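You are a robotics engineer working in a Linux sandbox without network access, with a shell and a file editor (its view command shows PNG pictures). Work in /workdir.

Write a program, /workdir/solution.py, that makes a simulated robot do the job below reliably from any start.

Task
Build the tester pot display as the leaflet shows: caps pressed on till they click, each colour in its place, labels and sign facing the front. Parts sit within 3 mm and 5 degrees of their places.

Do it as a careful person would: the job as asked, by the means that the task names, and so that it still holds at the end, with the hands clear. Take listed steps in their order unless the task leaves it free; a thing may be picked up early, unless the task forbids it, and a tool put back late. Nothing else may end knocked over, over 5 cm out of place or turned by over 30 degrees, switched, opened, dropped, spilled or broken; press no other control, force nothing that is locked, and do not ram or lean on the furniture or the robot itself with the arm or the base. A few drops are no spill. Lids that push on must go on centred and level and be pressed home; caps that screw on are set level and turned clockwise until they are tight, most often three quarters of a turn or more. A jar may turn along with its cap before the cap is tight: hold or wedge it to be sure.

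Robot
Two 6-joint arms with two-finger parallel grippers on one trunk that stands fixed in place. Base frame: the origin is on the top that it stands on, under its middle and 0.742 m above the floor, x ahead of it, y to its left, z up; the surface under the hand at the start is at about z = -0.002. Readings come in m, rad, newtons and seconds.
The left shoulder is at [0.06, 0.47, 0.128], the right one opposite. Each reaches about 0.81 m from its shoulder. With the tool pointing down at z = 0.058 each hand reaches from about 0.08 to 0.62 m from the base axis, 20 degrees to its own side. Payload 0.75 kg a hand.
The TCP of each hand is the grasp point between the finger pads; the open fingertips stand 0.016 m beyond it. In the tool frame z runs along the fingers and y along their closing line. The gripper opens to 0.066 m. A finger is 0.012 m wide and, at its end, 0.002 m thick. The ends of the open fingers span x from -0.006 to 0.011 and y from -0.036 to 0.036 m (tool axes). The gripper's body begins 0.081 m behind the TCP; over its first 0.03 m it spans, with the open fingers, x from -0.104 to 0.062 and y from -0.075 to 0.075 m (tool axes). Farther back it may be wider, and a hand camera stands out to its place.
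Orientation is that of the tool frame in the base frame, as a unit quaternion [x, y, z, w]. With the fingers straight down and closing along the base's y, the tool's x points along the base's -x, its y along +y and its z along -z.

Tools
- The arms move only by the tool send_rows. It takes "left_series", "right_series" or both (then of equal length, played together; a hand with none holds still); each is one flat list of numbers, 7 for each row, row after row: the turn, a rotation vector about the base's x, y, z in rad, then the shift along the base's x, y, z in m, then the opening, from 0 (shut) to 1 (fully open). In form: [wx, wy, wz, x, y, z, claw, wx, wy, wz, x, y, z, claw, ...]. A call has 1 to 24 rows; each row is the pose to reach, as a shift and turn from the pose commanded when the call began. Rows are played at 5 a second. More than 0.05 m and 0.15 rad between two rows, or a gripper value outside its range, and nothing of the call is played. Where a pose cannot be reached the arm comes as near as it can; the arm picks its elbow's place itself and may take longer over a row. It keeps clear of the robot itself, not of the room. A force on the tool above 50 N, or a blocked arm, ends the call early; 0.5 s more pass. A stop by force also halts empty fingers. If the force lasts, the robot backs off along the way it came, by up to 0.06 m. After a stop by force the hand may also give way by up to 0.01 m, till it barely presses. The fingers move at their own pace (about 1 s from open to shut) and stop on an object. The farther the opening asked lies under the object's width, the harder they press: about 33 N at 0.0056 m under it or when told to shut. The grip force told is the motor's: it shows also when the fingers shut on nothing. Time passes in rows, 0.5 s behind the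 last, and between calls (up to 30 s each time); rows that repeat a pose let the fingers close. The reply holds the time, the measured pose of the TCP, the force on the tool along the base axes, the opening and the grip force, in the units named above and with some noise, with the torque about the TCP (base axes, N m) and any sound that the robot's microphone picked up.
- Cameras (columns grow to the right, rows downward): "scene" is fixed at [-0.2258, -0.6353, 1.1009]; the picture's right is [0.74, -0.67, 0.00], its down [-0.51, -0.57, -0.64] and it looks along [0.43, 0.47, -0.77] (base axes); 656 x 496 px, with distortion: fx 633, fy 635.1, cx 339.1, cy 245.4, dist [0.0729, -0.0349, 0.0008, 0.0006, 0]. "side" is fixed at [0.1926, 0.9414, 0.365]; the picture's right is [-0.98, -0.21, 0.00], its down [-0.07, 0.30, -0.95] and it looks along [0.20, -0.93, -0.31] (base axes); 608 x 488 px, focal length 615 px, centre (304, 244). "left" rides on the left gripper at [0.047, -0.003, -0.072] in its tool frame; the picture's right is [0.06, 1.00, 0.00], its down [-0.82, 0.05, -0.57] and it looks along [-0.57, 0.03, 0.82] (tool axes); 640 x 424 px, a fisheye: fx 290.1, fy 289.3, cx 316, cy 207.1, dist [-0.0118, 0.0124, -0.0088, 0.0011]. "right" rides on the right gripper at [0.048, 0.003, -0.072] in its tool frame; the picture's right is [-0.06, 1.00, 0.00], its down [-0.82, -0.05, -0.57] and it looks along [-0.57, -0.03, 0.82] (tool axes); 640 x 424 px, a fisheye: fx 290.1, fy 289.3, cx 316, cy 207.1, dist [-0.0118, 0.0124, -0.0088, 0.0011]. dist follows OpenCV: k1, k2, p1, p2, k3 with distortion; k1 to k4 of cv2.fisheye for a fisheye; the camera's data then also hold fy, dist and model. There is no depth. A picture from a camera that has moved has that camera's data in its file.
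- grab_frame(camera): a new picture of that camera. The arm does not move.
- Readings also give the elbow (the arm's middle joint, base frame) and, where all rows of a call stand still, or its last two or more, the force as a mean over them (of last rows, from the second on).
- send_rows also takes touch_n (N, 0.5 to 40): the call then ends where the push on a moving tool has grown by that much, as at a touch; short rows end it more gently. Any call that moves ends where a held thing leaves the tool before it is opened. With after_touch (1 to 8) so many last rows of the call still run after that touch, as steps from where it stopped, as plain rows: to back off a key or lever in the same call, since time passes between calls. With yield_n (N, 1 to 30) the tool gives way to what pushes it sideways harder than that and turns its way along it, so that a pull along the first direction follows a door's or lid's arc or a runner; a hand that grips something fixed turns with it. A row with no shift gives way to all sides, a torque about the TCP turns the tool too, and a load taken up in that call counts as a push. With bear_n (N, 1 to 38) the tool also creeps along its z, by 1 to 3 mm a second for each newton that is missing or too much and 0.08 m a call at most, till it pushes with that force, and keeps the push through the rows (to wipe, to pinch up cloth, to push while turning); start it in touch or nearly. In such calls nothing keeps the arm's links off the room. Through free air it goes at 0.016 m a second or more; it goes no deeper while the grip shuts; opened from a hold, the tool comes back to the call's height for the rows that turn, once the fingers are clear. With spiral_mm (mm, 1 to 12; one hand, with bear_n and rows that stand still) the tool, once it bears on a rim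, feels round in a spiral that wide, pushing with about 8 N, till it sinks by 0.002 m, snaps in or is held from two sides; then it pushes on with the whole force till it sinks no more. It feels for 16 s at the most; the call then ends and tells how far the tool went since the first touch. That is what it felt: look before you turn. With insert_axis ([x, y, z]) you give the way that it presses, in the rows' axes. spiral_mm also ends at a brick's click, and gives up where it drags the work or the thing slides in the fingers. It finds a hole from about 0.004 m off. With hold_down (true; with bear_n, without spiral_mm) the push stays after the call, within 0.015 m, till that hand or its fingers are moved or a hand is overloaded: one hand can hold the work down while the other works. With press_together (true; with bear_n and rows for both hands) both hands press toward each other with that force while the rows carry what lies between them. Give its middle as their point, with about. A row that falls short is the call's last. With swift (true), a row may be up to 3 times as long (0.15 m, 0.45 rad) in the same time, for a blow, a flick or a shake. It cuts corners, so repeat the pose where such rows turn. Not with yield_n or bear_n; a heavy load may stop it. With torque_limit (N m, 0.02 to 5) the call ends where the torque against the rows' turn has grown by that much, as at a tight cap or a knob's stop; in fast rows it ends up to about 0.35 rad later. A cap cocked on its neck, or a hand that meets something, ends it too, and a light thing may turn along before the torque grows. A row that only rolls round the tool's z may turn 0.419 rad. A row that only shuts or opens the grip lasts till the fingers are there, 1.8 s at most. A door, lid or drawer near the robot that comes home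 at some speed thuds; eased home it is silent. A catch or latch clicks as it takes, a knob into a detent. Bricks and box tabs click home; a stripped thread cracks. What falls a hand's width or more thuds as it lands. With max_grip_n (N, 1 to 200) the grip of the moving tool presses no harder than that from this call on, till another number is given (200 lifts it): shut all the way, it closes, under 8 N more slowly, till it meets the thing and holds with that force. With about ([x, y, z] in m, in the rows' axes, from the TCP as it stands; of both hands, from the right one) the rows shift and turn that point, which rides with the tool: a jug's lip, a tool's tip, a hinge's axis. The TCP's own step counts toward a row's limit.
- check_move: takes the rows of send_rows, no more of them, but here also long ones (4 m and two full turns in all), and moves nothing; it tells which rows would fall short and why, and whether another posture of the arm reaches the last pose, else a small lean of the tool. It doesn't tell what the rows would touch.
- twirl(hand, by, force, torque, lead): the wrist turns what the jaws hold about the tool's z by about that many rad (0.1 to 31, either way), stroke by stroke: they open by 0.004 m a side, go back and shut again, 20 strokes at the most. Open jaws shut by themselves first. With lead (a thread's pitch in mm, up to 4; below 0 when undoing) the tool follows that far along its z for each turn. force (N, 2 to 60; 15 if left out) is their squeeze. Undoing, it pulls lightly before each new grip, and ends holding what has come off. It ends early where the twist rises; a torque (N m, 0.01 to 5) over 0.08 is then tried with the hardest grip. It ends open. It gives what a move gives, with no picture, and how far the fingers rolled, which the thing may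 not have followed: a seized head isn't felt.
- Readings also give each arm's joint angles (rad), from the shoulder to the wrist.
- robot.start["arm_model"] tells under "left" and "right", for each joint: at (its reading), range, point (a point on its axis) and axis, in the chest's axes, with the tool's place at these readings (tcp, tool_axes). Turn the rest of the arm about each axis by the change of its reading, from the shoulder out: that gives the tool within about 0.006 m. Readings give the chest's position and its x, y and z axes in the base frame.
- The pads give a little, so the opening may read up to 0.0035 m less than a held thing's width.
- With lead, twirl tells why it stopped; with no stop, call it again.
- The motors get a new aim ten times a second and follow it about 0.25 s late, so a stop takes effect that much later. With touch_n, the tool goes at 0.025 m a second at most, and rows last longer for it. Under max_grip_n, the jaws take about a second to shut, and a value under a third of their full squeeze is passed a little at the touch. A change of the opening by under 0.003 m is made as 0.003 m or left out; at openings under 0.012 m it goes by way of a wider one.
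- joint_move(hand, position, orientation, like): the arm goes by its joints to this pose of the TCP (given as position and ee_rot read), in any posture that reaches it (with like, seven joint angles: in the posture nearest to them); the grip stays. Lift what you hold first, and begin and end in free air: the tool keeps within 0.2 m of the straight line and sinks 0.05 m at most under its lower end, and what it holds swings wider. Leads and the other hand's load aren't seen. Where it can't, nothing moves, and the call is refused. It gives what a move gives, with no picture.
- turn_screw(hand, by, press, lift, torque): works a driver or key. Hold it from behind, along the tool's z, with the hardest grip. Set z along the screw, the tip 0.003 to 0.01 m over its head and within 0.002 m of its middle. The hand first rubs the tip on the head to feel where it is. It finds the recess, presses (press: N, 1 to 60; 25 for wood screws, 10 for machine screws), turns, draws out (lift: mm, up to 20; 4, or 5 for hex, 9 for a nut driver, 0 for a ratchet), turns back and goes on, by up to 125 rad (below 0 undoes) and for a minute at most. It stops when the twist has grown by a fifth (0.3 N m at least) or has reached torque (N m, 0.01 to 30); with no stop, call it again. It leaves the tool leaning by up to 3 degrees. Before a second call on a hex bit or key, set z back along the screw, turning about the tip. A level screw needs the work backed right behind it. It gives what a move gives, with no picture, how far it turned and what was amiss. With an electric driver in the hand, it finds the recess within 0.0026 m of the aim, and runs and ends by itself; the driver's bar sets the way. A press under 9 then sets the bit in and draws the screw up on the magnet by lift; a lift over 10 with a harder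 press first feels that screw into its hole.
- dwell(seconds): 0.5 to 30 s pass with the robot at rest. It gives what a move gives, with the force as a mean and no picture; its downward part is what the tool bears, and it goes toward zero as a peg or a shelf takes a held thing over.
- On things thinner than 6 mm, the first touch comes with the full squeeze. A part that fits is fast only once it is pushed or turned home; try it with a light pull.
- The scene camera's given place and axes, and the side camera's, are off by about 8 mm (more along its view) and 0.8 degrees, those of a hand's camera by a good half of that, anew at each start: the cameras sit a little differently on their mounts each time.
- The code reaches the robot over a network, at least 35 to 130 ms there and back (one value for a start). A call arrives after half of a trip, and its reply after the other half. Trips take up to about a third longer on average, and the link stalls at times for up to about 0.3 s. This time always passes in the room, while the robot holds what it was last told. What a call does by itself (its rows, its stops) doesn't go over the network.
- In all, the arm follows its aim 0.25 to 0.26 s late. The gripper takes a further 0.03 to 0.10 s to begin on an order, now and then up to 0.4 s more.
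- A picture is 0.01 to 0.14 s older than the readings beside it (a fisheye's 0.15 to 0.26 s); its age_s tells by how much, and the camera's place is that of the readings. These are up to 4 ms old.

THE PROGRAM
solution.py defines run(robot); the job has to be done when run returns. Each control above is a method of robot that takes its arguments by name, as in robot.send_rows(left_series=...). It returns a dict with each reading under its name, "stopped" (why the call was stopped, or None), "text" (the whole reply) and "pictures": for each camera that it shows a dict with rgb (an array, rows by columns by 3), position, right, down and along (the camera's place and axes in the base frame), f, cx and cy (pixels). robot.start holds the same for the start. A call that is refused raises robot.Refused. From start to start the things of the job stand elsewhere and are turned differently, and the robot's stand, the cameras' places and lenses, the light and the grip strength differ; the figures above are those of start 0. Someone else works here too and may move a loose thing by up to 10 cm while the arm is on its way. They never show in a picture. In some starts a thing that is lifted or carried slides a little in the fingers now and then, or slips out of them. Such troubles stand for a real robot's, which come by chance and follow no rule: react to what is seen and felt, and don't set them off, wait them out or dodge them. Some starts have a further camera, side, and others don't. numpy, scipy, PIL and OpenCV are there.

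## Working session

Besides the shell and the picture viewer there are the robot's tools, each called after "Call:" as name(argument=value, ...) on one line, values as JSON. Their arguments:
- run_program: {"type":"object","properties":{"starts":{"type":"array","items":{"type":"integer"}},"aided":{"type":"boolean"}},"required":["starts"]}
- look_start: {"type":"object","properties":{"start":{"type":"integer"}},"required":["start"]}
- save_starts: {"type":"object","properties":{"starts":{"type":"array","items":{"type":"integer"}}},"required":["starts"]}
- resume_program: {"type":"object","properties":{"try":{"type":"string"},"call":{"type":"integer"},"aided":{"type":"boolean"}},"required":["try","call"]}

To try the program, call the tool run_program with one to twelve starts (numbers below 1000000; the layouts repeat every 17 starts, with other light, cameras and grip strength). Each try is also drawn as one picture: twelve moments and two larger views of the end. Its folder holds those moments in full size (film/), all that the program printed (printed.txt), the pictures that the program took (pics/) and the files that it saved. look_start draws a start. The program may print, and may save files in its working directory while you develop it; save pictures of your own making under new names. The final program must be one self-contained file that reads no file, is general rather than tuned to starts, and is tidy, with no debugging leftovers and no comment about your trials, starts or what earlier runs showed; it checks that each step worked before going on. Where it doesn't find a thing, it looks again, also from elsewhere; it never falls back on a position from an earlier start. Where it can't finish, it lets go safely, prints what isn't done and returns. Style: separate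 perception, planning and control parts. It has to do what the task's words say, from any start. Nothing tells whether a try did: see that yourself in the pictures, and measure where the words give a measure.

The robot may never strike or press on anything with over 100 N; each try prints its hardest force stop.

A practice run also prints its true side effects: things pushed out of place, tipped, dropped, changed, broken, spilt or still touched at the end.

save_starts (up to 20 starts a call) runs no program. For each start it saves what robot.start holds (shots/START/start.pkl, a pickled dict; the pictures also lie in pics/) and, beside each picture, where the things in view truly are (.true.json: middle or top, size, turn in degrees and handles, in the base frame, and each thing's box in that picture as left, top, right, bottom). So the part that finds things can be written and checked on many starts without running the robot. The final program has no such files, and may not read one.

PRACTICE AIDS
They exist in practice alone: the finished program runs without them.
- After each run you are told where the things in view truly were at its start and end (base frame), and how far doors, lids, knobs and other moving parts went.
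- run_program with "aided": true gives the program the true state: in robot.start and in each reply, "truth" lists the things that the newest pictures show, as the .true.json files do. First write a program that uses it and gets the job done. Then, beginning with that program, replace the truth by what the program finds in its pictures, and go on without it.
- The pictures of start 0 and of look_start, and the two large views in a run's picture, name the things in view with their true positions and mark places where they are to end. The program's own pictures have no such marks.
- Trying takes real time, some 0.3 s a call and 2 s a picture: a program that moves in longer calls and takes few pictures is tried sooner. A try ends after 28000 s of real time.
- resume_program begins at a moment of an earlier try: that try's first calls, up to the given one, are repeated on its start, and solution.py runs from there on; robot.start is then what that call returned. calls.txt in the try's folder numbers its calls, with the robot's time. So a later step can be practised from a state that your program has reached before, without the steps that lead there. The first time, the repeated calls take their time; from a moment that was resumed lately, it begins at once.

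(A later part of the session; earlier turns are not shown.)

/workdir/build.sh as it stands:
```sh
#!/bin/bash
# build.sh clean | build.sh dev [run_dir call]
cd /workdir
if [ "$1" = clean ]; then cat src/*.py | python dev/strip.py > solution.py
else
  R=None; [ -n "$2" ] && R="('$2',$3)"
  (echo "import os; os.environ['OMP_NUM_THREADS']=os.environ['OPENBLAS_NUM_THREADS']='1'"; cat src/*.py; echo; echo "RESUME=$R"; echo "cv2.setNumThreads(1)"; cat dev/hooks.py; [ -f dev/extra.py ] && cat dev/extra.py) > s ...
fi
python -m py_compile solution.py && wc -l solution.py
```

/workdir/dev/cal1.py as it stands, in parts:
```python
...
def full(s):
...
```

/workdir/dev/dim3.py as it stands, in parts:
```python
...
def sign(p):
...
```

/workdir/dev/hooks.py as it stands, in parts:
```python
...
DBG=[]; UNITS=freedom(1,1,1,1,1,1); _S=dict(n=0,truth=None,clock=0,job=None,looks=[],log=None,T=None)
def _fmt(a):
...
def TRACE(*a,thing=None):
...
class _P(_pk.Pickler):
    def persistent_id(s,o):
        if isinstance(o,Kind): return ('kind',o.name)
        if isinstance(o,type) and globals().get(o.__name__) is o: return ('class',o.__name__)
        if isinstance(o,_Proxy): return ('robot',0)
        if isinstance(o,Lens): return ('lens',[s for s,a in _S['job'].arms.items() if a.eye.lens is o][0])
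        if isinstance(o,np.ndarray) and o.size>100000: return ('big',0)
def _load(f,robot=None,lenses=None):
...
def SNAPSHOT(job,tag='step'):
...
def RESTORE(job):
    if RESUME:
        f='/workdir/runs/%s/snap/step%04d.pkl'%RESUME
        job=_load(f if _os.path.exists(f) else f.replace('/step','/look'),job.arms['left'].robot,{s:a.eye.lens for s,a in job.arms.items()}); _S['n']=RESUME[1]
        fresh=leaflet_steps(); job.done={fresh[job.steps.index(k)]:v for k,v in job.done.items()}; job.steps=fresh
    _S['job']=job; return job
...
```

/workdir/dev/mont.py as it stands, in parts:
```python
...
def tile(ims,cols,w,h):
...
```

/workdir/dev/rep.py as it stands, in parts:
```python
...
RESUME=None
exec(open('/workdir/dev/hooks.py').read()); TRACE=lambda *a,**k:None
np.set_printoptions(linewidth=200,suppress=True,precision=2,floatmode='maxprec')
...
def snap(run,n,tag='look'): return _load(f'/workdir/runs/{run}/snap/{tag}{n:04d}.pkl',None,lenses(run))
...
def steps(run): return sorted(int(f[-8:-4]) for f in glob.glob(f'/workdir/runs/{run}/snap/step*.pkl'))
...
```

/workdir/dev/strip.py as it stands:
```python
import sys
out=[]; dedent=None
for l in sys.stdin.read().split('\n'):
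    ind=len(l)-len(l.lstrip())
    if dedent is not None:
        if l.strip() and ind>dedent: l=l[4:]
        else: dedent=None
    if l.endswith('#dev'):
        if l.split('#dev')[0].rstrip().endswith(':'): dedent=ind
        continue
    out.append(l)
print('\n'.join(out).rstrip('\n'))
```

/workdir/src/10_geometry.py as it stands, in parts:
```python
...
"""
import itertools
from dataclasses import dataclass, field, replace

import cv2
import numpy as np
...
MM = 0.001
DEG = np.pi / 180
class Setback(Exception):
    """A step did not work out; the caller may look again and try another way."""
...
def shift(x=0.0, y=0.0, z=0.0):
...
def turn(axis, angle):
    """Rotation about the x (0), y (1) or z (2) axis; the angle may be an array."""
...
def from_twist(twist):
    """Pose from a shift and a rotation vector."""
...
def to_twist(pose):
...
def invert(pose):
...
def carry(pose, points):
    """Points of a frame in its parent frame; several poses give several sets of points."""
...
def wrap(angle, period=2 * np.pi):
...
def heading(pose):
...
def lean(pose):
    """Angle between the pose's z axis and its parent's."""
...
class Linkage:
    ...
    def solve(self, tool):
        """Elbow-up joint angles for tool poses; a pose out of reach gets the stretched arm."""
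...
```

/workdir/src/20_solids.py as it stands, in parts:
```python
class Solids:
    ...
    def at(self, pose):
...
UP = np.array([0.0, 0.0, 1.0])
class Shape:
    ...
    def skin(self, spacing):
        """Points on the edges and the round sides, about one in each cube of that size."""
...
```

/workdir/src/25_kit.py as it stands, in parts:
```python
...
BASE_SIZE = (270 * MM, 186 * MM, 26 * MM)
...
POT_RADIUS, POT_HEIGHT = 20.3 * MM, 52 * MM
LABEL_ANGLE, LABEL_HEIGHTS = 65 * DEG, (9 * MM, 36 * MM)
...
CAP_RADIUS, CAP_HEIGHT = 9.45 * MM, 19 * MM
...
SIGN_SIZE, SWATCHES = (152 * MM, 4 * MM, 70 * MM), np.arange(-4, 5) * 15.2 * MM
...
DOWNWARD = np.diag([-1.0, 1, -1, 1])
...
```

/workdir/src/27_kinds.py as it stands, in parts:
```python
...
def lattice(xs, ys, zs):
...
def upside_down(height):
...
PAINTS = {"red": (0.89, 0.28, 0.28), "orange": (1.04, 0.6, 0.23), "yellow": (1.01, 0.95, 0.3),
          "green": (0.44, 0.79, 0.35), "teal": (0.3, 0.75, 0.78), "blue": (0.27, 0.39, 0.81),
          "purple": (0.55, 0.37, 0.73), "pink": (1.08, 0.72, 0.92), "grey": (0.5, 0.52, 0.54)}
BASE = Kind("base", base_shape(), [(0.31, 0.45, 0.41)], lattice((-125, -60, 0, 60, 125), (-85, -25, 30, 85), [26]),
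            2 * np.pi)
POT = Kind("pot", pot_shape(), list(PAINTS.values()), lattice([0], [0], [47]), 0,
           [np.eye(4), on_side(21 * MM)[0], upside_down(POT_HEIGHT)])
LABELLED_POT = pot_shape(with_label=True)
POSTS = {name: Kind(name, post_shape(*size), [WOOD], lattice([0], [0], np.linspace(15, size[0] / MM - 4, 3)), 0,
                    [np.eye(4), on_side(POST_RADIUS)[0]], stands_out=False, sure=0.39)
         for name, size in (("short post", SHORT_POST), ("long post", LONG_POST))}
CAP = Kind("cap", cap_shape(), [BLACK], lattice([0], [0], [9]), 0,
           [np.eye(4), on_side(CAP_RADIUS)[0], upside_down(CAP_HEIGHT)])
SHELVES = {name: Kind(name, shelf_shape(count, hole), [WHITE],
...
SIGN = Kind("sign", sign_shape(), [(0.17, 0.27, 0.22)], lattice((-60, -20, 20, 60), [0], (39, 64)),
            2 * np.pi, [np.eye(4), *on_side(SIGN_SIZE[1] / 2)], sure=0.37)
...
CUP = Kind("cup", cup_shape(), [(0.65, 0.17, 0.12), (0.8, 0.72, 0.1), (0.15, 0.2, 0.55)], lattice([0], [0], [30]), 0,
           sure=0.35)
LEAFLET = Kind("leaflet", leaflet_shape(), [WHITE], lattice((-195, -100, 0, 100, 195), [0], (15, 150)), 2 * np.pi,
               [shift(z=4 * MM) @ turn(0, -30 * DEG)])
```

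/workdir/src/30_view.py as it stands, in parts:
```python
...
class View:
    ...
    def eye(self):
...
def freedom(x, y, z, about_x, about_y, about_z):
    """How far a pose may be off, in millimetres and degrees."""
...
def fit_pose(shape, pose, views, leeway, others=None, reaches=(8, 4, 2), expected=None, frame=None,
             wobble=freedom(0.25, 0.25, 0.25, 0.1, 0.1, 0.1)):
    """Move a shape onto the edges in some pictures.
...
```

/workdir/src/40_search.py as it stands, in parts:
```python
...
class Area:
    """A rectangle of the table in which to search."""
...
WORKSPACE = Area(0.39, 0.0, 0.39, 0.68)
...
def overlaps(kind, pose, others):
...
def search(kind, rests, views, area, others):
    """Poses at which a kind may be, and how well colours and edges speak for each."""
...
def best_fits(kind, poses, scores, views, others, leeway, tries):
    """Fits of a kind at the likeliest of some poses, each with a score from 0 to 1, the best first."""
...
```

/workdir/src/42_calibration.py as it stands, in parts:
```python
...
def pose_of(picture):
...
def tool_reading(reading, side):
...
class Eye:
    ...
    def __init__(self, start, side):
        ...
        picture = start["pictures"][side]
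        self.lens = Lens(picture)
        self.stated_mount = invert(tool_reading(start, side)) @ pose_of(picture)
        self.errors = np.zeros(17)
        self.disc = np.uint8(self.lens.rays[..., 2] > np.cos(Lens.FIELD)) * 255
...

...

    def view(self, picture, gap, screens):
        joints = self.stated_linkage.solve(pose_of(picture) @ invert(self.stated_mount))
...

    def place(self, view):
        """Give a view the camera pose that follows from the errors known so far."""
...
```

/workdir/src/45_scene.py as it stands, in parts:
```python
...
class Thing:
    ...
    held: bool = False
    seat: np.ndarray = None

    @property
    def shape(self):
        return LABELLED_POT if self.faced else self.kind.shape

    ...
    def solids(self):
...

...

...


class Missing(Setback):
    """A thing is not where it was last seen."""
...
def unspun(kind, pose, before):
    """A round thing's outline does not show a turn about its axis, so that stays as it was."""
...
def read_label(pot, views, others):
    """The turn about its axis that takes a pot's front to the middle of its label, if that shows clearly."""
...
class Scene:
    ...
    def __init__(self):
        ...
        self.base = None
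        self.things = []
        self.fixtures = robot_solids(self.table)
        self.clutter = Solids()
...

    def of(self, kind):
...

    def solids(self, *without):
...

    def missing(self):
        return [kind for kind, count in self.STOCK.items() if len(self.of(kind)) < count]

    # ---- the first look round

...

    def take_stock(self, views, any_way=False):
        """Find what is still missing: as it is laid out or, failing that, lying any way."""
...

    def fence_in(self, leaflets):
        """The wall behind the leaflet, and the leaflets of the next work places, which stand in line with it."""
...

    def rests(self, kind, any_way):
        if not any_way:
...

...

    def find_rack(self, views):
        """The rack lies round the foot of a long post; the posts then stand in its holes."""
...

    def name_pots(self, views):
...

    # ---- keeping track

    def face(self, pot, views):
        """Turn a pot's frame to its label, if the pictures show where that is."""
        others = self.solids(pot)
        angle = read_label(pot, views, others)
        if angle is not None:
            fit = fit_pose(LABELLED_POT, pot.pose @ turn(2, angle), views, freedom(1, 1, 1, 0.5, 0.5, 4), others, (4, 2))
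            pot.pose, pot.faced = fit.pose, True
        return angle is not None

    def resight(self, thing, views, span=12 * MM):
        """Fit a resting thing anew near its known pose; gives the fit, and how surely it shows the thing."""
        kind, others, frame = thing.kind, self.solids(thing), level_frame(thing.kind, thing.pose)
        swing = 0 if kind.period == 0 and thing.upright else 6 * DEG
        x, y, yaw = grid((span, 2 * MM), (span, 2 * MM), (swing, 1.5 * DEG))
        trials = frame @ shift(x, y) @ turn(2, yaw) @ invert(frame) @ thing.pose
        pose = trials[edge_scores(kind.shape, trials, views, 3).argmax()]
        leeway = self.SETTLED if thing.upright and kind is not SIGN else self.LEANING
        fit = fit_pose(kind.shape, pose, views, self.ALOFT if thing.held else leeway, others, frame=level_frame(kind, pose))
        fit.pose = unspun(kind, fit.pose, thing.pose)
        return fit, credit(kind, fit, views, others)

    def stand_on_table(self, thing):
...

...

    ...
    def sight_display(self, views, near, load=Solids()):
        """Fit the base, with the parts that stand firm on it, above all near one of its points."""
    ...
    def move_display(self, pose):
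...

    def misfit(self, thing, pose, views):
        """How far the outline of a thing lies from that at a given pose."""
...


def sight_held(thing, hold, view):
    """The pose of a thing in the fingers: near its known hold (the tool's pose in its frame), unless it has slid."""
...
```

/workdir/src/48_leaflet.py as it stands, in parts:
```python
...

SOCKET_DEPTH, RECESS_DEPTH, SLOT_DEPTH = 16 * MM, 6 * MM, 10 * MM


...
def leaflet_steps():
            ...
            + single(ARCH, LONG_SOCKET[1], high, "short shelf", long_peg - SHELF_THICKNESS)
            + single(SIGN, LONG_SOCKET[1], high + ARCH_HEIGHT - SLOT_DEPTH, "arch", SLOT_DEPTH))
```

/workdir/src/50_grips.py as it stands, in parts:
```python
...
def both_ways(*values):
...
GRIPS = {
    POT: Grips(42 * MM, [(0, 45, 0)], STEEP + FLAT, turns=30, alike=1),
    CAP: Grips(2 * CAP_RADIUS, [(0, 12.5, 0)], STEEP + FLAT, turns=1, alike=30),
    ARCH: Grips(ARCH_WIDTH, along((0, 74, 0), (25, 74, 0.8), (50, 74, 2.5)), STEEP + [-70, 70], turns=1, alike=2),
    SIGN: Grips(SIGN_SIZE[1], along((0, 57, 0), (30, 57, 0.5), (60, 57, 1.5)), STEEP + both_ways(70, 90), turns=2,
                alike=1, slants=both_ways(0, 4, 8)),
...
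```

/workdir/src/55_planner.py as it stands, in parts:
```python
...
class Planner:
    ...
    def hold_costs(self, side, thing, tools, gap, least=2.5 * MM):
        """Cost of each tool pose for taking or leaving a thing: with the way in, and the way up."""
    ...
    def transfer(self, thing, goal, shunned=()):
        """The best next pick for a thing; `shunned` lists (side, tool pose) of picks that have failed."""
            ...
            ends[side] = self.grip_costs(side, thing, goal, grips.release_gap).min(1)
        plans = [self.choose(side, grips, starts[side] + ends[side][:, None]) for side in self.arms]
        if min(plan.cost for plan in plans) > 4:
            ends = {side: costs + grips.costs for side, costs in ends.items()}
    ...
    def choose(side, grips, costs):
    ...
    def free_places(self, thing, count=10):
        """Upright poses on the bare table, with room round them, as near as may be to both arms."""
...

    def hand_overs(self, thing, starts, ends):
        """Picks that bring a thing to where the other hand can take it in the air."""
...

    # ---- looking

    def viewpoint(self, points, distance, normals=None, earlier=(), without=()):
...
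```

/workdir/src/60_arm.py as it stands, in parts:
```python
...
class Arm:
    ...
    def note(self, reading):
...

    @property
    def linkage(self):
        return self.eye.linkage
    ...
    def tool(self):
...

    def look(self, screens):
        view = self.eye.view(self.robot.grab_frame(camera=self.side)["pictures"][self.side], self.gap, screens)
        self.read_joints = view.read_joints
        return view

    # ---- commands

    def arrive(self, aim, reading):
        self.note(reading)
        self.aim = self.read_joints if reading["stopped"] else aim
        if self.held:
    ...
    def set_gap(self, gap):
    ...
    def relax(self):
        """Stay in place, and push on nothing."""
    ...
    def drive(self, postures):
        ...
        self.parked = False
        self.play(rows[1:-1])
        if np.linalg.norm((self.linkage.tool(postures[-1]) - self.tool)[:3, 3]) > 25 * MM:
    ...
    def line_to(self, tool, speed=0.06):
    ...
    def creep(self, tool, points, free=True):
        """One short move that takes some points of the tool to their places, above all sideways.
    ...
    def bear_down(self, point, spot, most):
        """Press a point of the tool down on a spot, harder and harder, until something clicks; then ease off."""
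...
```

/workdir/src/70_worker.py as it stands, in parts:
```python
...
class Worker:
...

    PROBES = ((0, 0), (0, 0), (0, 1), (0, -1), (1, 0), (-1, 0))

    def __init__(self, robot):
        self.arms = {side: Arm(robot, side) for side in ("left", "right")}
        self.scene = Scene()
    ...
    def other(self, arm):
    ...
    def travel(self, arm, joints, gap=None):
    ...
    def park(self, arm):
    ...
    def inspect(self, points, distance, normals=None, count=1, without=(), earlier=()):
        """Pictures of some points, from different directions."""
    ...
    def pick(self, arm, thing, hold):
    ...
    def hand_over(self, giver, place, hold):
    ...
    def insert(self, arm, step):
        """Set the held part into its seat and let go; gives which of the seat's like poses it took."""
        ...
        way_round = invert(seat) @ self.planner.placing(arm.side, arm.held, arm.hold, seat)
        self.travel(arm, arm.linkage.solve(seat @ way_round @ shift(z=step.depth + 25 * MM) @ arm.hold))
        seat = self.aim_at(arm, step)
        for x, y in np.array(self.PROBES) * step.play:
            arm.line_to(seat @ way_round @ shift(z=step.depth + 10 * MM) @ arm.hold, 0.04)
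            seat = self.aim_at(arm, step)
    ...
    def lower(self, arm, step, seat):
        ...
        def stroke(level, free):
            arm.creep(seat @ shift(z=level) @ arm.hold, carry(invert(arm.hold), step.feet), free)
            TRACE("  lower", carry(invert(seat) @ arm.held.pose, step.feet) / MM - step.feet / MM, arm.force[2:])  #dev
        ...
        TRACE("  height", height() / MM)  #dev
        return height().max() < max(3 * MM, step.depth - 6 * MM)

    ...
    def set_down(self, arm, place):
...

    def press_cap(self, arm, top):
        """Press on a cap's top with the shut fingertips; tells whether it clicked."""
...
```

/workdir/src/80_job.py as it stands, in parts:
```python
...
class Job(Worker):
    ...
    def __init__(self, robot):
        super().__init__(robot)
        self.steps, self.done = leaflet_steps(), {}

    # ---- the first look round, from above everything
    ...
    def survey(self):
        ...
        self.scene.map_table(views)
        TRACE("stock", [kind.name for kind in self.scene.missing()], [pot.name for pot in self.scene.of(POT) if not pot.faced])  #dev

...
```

View /workdir/view/a.png

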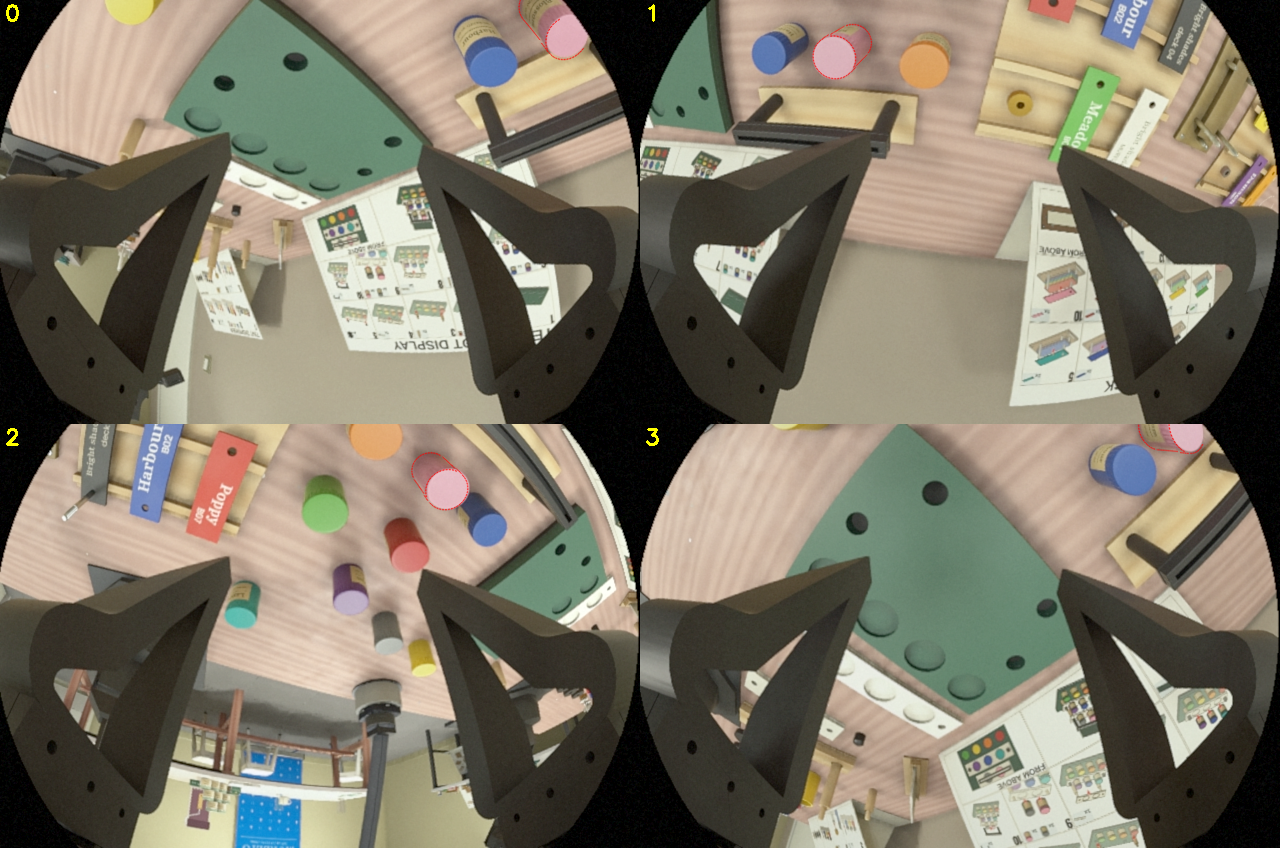

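```bash
cd /workdir && cat > dev/ed.py <<'E'
"""tiny edit helper: R(file prefix, old, new)"""
import glob
def F(p): return glob.glob(f'/workdir/src/{p}*')[0]
def R(p,old,new):
    s=open(F(p)).read(); assert s.count(old)==1,(p,s.count(old),old[:60]); open(F(p),'w').write(s.replace(old,new))
def B(p,start,end,new):
    """replace from start up to (not including) end; end None = rest"""
    s=open(F(p)).read(); assert s.count(start)==1,(p,s.count(start),start); i=s.index(start); k=len(s) if end is None else s.index(end,i+1)
    open(F(p),'w').write(s[:i]+new+s[k:])
E
cd dev && python - <<'E'
from ed import *
R('42','''        self.stated_mount = invert(tool_reading(start, side)) @ pose_of(picture)
''','''        self.stated_mount, self.mounts_read = invert(tool_reading(start, side)) @ pose_of(picture), 1
''')
R('42','''    def view(self, picture, gap, screens):''','''    def read_mount(self, picture, joints):
        """Average the camera's stated place on the hand over all pictures; each reading is rounded."""
        self.mounts_read += 1
        change = to_twist(invert(self.stated_linkage.tool(joints) @ self.stated_mount) @ pose_of(picture))
        self.stated_mount = self.stated_mount @ from_twist(change / self.mounts_read)

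    def view(self, picture, gap, screens):''')
B('60','    def look(self','    # ---- commands','''    def look(self, screens):
        """A picture, taken once the arm has come to rest."""
        self.note(self.robot.dwell(seconds=0.5))
        picture = self.robot.grab_frame(camera=self.side)["pictures"][self.side]
        self.eye.read_mount(picture, self.read_joints)
        view = self.eye.view(picture, self.gap, screens)
        self.read_joints = view.read_joints
        return view

''')
R('60','self.play(rows[1:-1])','self.play(rows[1:])')
R('27','upside_down(POT_HEIGHT)])','upside_down(POT_HEIGHT)], sure=0.42)')
R('27','upside_down(CAP_HEIGHT)])','upside_down(CAP_HEIGHT)], sure=0.48)')
R('48','6 * MM, 10 * MM\n','6 * MM, 12 * MM\nSIGN_SLANT = 4 * DEG\n')
R('48','"arch", SLOT_DEPTH))','"arch",\n                     SLOT_DEPTH + SIGN_SLANT * SIGN_SIZE[0] / 2))')
R('48','''    @property
    def play(self):''','''    def way_in(self, level):
        """The part's pose at a height above its seat. The sign goes in corner first, then along to the slot's end."""
        if self.support != "arch":
            return shift(z=level)
        levels = np.array([0, 5.3, 10, 13]) * MM
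        return (shift(np.interp(level, levels, [0, -2, -2, 3.5]) * MM, 0, level)
                @ turn(1, -SIGN_SLANT * np.interp(level, levels, [0, 1, 1, 1])))

    @property
    def play(self):''')
R('70','seat @ way_round @ shift(z=step.depth + 25 * MM)','seat @ way_round @ step.way_in(step.depth + 25 * MM)')
R('70','seat @ way_round @ shift(z=step.depth + 10 * MM)','seat @ way_round @ step.way_in(step.depth + 10 * MM)')
R('70','seat @ shift(z=level) @ arm.hold','seat @ step.way_in(level) @ arm.hold')
R('70','PROBES = ((0, 0), (0, 0), (0, 1), (0, -1), (1, 0), (-1, 0))','PROBES = ((0, 0), (0, 0), (0, 1), (0, -1), (1, 0), (-1, 0), (0, 1.8), (0, -1.8))')
R('70','max(3 * MM, step.depth - 6 * MM)','np.clip(step.depth - 12 * MM, 3 * MM, 8 * MM)')
B('70','    def press_cap(',None,'''    def press_cap(self, cap):
        """Press on a cap with the shut fingertips, until it clicks."""
        side, hold, tip = self.planner.pressing(cap)
        arm = self.arms[side]
        self.travel(arm, arm.linkage.solve(shift(z=25 * MM) @ cap.pose @ hold), 0.0)
        pose = self.scene.sight_seated([cap], [self.look(arm)])[0][0]
        arm.line_to(shift(z=10 * MM) @ pose @ hold)
        for height in (7 * MM, 4 * MM, 0.5 * MM):
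            arm.creep(shift(z=height) @ pose @ hold, tip[None], free=height > 2 * MM)
        cap.checked = arm.bear_down(tip, carry(pose @ hold, tip), 38)
        arm.line_to(shift(z=Planner.RISE) @ arm.tool)
''')
R('55','''    # ---- looking
''','''    def pressing(self, cap):
        """The arm, the tool's pose on a cap and the point of the shut fingertips with which to press it."""
        way, tilt = (axis.ravel() * DEG for axis in np.meshgrid(np.arange(24) * 15, both_ways(0, 10, 20, 30, 42)))
        tips = np.c_[3.6 - 3.9 * np.sign(-tilt), 0 * tilt, np.full(len(tilt), 16.4)] * MM
        holds = shift(z=CAP_HEIGHT) @ turn(2, way) @ turn(1, -tilt) @ DOWNWARD @ shift(*-tips.T)
        costs = {side: self.hold_costs(side, cap, cap.pose @ holds, 0.0) + (tilt / (30 * DEG)) ** 2 + 0.3 * arm.parked
                 + 0.1 * np.abs(arm.linkage.solve(cap.pose @ holds) - arm.joints).max(1) for side, arm in self.arms.items()}
        side = min(costs, key=lambda each: costs[each].min())
        if not np.isfinite(costs[side].min()):
            raise Setback("the cap cannot be reached for pressing")
        return side, holds[costs[side].argmin()], tips[costs[side].argmin()]

    # ---- looking
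''')
R('55','''        plans = [self.choose(side, grips, starts[side] + ends[side][:, None]) for side in self.arms]
''','''        blind = np.inf if thing.kind is POT and not thing.faced else 0
        plans = [self.choose(side, grips, starts[side] + ends[side][:, None] + blind) for side in self.arms]
''')
R('45','''    seat: np.ndarray = None

''','''    seat: np.ndarray = None
    checked: bool = True

''')
R('45','''        self.things = []
''','''        self.things, self.lost = [], []
''')
B('45','    def missing(self)','    # ---- the first look','')
B('45','    def take_stock(','    def fence_in','''    def take_stock(self, views):
        """Find the things as they are laid out, and note the parts that were not seen."""
        self.fence_in(self.find(LEAFLET, 1, views))
        self.find(CUP, 3, views)
        for kind, count in self.STOCK.items():
            if kind is POSTS["long post"]:
                self.find_rack(views)
            for thing in self.find(kind, count, views):
                self.note_stand(thing)
        self.name_pots(views)
        self.lost = [Thing(POT, None, name) for name in PAINTS if all(pot.name != name for pot in self.of(POT))]
        self.lost += [Thing(kind, None, kind.name) for kind, count in self.STOCK.items() if kind is not POT
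                      for _ in range(count - len(self.of(kind)))]

    def note_stand(self, thing):
        if thing.kind in self.STANDS and thing.upright and 2.5 * MM < thing.pose[2, 3] - self.table < 12 * MM:
            self.fixtures += self.STANDS[thing.kind].at(thing.pose)

''')
B('45','    def rests(self','    def find_rack','''    def candidates(self, kind, views, area, others, tries, any_way=False):
        """Scores and fits, the best first, of things that stand as they are laid out, or else rest any way."""
        if any_way:
            rests = [shift(z=self.table + level) @ rest for rest in kind.rests for level in (0, 12 * MM, BASE_SIZE[2])]
        else:
            rests = [shift(z=self.table + self.RAISED.get(kind, 0)) @ kind.rests[0]]
        poses, scores = search(kind, rests, views, area, others)
        return best_fits(kind, poses, scores, views, others, self.LYING if any_way else self.STANDING, tries)

    def find(self, kind, count, views):
        """Add things of a kind until the scene has that many of them."""
        found, wanted = [], count - len(self.of(kind))
        for score, fit in self.candidates(kind, views, WORKSPACE, self.solids(), wanted + 4) if wanted else []:
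            if score > kind.sure and len(found) < wanted and not overlaps(kind, fit.pose, self.solids()):
                found.append(Thing(kind, fit.pose, kind.name))
                self.things.append(found[-1])
        return found

''')
R('45','''    # ---- keeping track
''','''    # ---- keeping track

    def lose(self, thing):
        thing.held, thing.faced, thing.seat = False, False, None
        if thing in self.things:
            self.things.remove(thing)
            self.lost.append(thing)

    def regain(self, thing, pose):
        thing.pose = pose
        self.lost.remove(thing)
        self.things.append(thing)

    def traces(self, thing, views, area):
        """Scores and poses, the best first, of what might be a lost thing."""
        kind = replace(POT, colours=[PAINTS[thing.name]]) if thing.kind is POT else thing.kind
        others = self.solids(thing)
        found = [(score - 0.04 * any_way, fit.pose) for any_way in (False, True)
                 for score, fit in self.candidates(kind, views, area, others, 4, any_way)
                 if not overlaps(kind, fit.pose, others)]
        TRACE("  traces", thing.name, *["%.2f %s %.0f" % (s, _fmt(p[:3, 3] / MM), lean(p) / DEG) for s, p in sorted(found, key=lambda e: -e[0])[:3]])  #dev
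        return sorted(found, key=lambda each: -each[0])
''')
B('45','    def misfit(','def sight_held','''    def find_display(self, views):
        """Find the base anew, after it was moved."""
        area, others = Area(*self.base.pose[:2, 3], 0.13), self.solids(*self.seated)
        for score, fit in self.candidates(BASE, views, area, others, 4)[:1]:
            TRACE("  base", score, to_twist(invert(self.base.pose) @ fit.pose) / UNITS)  #dev
            if score > 0.35:
                return self.move_display(fit.pose)
        raise Missing(self.base)

    def sight_seated(self, things, views):
        """For seated things: the pose at which each is seen, and how far that is off its seat (infinite if unseen)."""
        base, sightings = self.sight_display(views, np.mean([thing.seat[:3, 3] for thing in things], 0)), []
        for thing in things:
            kind, seat = thing.kind, base @ thing.seat
            fit = fit_pose(kind.shape, seat, views, freedom(1, 1, 1, 1.5, 1.5, 1), self.solids(thing), reaches=(12, 6, 3, 2))
            pose = unspun(kind, fit.pose, seat)
            miss = np.linalg.norm(carry(pose, kind.skin) - carry(seat, kind.skin), axis=1).max()
            TRACE("  misfit", thing.name, "%.2f %.0f" % (fit.support, fit.amount), to_twist(invert(seat) @ pose) / UNITS, "%.1f" % (miss / MM))  #dev
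            sightings.append((pose, miss if fit.support > 0.4 * (fit.amount - 8) / (fit.amount + 3) else np.inf))
        return sightings

    def label_turn(self, pot, views):
        """How far a seated pot's label is turned from the front; None if the pictures do not show it."""
        others, angle = self.solids(pot), read_label(pot, views, self.solids(pot))
        fit = fit_pose(LABELLED_POT, pot.pose @ turn(2, angle or 0), views, freedom(1, 1, 1, 0.5, 0.5, 4), others, (4, 2))
        turned = heading(invert(self.base.pose) @ fit.pose)
        TRACE("  label", pot.name, DBG[-1], angle and "%.0f" % (wrap(angle) / DEG), "%.1f" % (turned / DEG), "sd %.1f" % (np.sqrt(np.linalg.inv(fit.information + np.eye(6))[5, 5]) / DEG))  #dev
        return None if angle is None else turned


''')
R('80','''        self.steps, self.done = leaflet_steps(), {}
''','''        self.steps, self.placed = leaflet_steps(), {}
        self.tries, self.shunned = Counter(), []
        self.base_moved = self.reviewed = False
''')
R('80','''
    def __init__(self, robot):''','''    LOOKOUTS = [(x, y) for x in (0.2, 0.48) for y in (-0.45, -0.22, 0.0, 0.22, 0.45)]
    MOST_TRIES = 7

    def __init__(self, robot):''')
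R('10','import itertools\n','import itertools\nfrom collections import Counter\nfrom contextlib import suppress\n')
B('80','        TRACE("stock"',None,'''        TRACE("stock", [thing.name for thing in self.scene.lost], [pot.name for pot in self.scene.of(POT) if not pot.faced])  #dev
        for thing in list(self.scene.lost):
            self.follow_traces(thing, views, WORKSPACE) or self.seek(thing)

    # ---- looking again

    def look_over(self, x, y, half):
        return self.inspect(lattice((-1, 0, 1), (-1, 0, 1), [0]) * half / MM + [x, y, self.scene.table + 40 * MM], 0.25, count=3)

    def follow_traces(self, thing, views, area):
        """Take a close look at whatever might be a lost thing; tells whether it was found."""
        tried = []
        for score, pose in self.scene.traces(thing, views, area):
            middle = carry(pose, thing.kind.middle)
            if score < 0.4 * thing.kind.sure or len(tried) == 3 or any(np.linalg.norm(middle - each) < 25 * MM for each in tried):
                continue
            tried.append(middle)
            self.scene.regain(thing, pose)
            with suppress(Setback):
                close = self.inspect(carry(pose, thing.kind.skin[::5]), 0.13 + thing.kind.reach, count=3, without=[thing])
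                for score, thing.pose in self.scene.traces(thing, close, Area(*middle[:2], 40 * MM))[:1]:
                    if score > thing.kind.sure:
                        self.scene.note_stand(thing)
                        return True
            self.scene.lose(thing)
        return False

    def seek(self, thing):
        """Look for a lost thing: round where it was last seen, then all over the table."""
        spots = self.LOOKOUTS
        if thing.pose is not None:
            last = thing.middle[:2]
            spots = [last] + sorted(spots, key=lambda spot: np.linalg.norm(spot - last))
        for spot in spots:
            with suppress(Setback):
                if self.follow_traces(thing, self.look_over(*spot, 0.1), Area(*spot, 0.2)):
                    return

    def find_label(self, pot):
        views = []
        while not pot.faced and pot.upright:
            if len(views) >= 6:
                raise Missing(pot)
            views = self.inspect(carry(pot.pose, POT.skin[::3]), 0.16, count=2, without=[pot], earlier=views)
            fit, _ = self.scene.resight(pot, views)
            if fit.support < 0.42:
                raise Missing(pot)
            pot.pose = fit.pose
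            self.scene.face(pot, views)

    # ---- the leaflet's steps

    def part_for(self, step):
        for thing in [thing for thing in self.scene.lost if thing.name == step.name]:
            self.seek(thing)
        goal = (self.scene.base.pose @ step.seat)[:3, 3]
        loose = [thing for thing in self.scene.things if thing.name == step.name and thing.seat is None]
        if not loose:
            self.tries[step] += 2
            raise Setback(f"the {step.name} was not found")
        return min(loose, key=lambda thing: np.linalg.norm(thing.middle - goal))

    def fetch(self, step):
        """Get a step's part into a hand, held so that it can go to its seat."""
        thing = self.part_for(step)
        for _ in range(4):
            if thing.kind is POT:
                self.find_label(thing)
            plan = self.planner.transfer(thing, self.scene.base.pose @ step.seat, self.shunned)
            TRACE("STEP", step.name, plan.side, "%.1f" % plan.cost, "stage" * (plan.stage is not None), "air" * (plan.other_hold is not None), "tilt %.0f" % ((np.pi - lean(plan.hold)) / DEG))  #dev
            arm = self.arms[plan.side]
            self.shunned.append((plan.side, thing.pose @ plan.hold))
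            self.pick(arm, thing, plan.hold)
            if plan.stage is None:
                return arm
            if plan.other_hold is not None:
                self.hand_over(arm, plan.stage, plan.other_hold)
                return self.other(arm)
            self.set_down(arm, plan.stage)
        raise Setback(f"the {thing.name} could not be taken the right way")

    def carry_out(self, step):
        arm = next((arm for arm in self.arms.values() if arm.held), None) or self.fetch(step)
        thing, clicks = arm.held, arm.clicks
        thing.seat = self.insert(arm, step)
        thing.pose, self.placed[step] = self.scene.base.pose @ thing.seat, thing
        thing.checked = thing.kind is not POT and (thing.kind is not CAP or arm.clicks > clicks)
        self.confirm([thing], [self.look(arm)], 2.5 * MM)

    def confirm(self, things, views, tolerance):
        """Make sure that parts sit in their places; whatever seems not to gets a second look."""
        for thing, (_, miss) in zip(things, self.scene.sight_seated(things, views)):
            if miss > tolerance:
                close = self.inspect(carry(thing.pose, thing.kind.skin[::3]), 0.12 + thing.kind.reach, count=2, without=[thing])
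                pose, miss = self.scene.sight_seated([thing], close)[0]
                if miss > tolerance and self.undo(thing, pose):
                    raise Setback(f"the {thing.name} does not sit right") if np.isfinite(miss) else Missing(thing)

    def undo(self, thing, pose):
        """Have a part placed anew, unless others rest on it."""
        step = next(step for step, placed in self.placed.items() if placed is thing)
        later = [each.kind for each in self.steps[self.steps.index(step):] if each in self.placed]
        if thing.kind is not POT and (set(later) != {thing.kind} or thing.kind is CAP and thing.checked):
            print(f"The {thing.name} seems to sit a little off its place.")
            return False
        del self.placed[step]
        thing.pose, thing.seat, self.reviewed = pose, None, False
        return True

    def press_home(self, cap):
        self.press_cap(cap)
        if not cap.checked:
            self.confirm([cap], self.inspect(carry(cap.pose, CAP.skin), 0.14, without=[cap]), 2.5 * MM)
            raise Setback("the cap has not clicked")

    def check_labels(self, pots):
        """Look at some pots from the front, and have those turned whose labels are off."""
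        out = np.array([[np.sin(angle), -np.cos(angle), 0] for angle in (-LABEL_ANGLE, 0, LABEL_ANGLE)])
        points = np.vstack([carry(pot.pose, (POT_RADIUS + MM) * out + 25 * MM * UP) for pot in pots])
        normals = np.tile(out @ self.scene.base.pose[:3, :3].T, (len(pots), 1))
        views = self.inspect(points, 0.16, normals, count=3)
        self.confirm(pots, views, 3 * MM)
        for pot in pots:
            turned, pot.checked = self.scene.label_turn(pot, views), True
            self.tries[pot] += 1
            if turned is not None and abs(turned) > (1.7 + 0.8 * self.tries[pot]) * DEG:
                self.undo(pot, pot.pose @ turn(2, turned))

    def review(self):
        """A last look at the whole display."""
        things = list(self.placed.values())
        points = np.array([carry(thing.pose, thing.kind.middle + [0, -23 * MM, 0]) for thing in things])
        front = np.tile(-self.scene.base.pose[:3, 1], (len(points), 1))
        self.confirm(things, self.inspect(points, 0.26, front, count=3), 4 * MM)
        self.reviewed = True

    # ---- the order of work

    def next_task(self):
        """What has to be done next, as a method and its arguments; None once all is done."""
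        step = next((step for step in self.steps if step not in self.placed), None)
        caps, pots = ([thing for thing in self.placed.values() if thing.kind is kind and not thing.checked]
                      for kind in (CAP, POT))
        if self.scene.base is None:
            return self.survey,
        if self.base_moved:
            return self.find_base,
        if caps:
            return self.press_home, caps[0]
        if pots and (step is None or step.kind is not POT):
            return self.check_labels, tuple(pots)
        if step:
            return self.carry_out, step
        return None if self.reviewed else (self.review,)

    def find_base(self):
        self.scene.find_display(self.look_over(*self.scene.base.pose[:2, 3], 0.15))
        self.base_moved = False

    def recover(self, setback):
        """After a setback, note what is no longer where it was, and free the hands unless they can go on."""
        missing = getattr(setback, "thing", None)
        self.base_moved |= missing is not None and missing is self.scene.base
        if missing is not None and missing is not self.scene.base and not missing.held:
            self.scene.lose(missing)
        for arm in self.arms.values():
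            arm.relax()
            if arm.held:
                arm.set_gap(0)
                if not arm.grips(arm.held):
                    self.scene.lose(arm.held)
                    arm.held = None
                elif not self.base_moved and arm.held.kind is not SIGN:
                    self.put_aside(arm)

    def put_aside(self, arm):
        self.set_down(arm, self.planner.place_aside(arm.side))

    def build(self):
        while task := self.next_task():
            self.scene.base is None or SNAPSHOT(self)  #dev
            self.tries[task[-1]] += 1
            if self.tries[task[-1]] > self.MOST_TRIES:
                return
            try:
                task[0](*task[1:])
                self.shunned.clear()
            except Setback as setback:
                print(f"Setback: {setback}.")
                TRACE("SETBACK", setback)  #dev
                with suppress(Setback):
                    self.recover(setback)

    def finish(self):
        """Let go of anything still held, clear the hands, and tell what is not done."""
        for arm in self.arms.values():
            with suppress(Setback):
                if arm.held:
                    self.put_aside(arm)
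            with suppress(Setback):
                self.park(arm)
        undone = [step.name for step in self.steps if step not in self.placed or not self.placed[step].checked]
        print("Not done: " + ", ".join(undone) + "." if undone else "The display is built.")


def run(robot):
    job = Job(robot)
    job = RESTORE(job)  #dev
    job.build()
    job.finish()
''')
R('55','''    def hand_overs(self''','''    def place_aside(self, side):
        """A place on the table for the thing that an arm holds."""
        arm = self.arms[side]
        grips, places = GRIPS[arm.held.kind], self.free_places(arm.held)
        costs = self.hold_costs(side, arm.held, places[:, None] @ grips.symmetries @ arm.hold, grips.release_gap)
        if not np.isfinite(costs.min(initial=np.inf)):
            raise Setback(f"there is no place to put the {arm.held.name} aside")
        return places[costs.min(1).argmin()]

    def hand_overs(self''')
s=open('hooks.py').read()
s=s.replace("job.done={fresh[job.steps.index(k)]:v for k,v in job.done.items()}; job.steps=fresh","job.placed={fresh[job.steps.index(k)]:v for k,v in job.placed.items()}; job.steps=fresh; job.tries=Counter()")
s=s.replace("        if isinstance(o,_Proxy): return ('robot',0)\n","        if isinstance(o,_Proxy): return ('robot',0)\n        if type(o).__name__=='method': return ('big',0)\n")
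open('hooks.py','w').write(s)
E
cd .. && ./build.sh dev && cd dev && python - <<'E'
from rep import *
j=snap('029_start1',steps('029_start1')[9],'step')
cap=[t for t in j.scene.seated if t.kind is CAP][0]
side,hold,tip=j.planner.pressing(cap); print(side,lean(hold)/DEG,tip)
for tilt in(-.5,.5): print(tilt,(turn(1,-tilt)@DOWNWARD)[2,0],3.6-3.9*np.sign(-tilt))
E
```

```text
2552 solution.py
right 180.0 [0.   0.   0.02]
-0.5 0.479425538604203 -0.2999999999999998
0.5 -0.479425538604203 7.5
```

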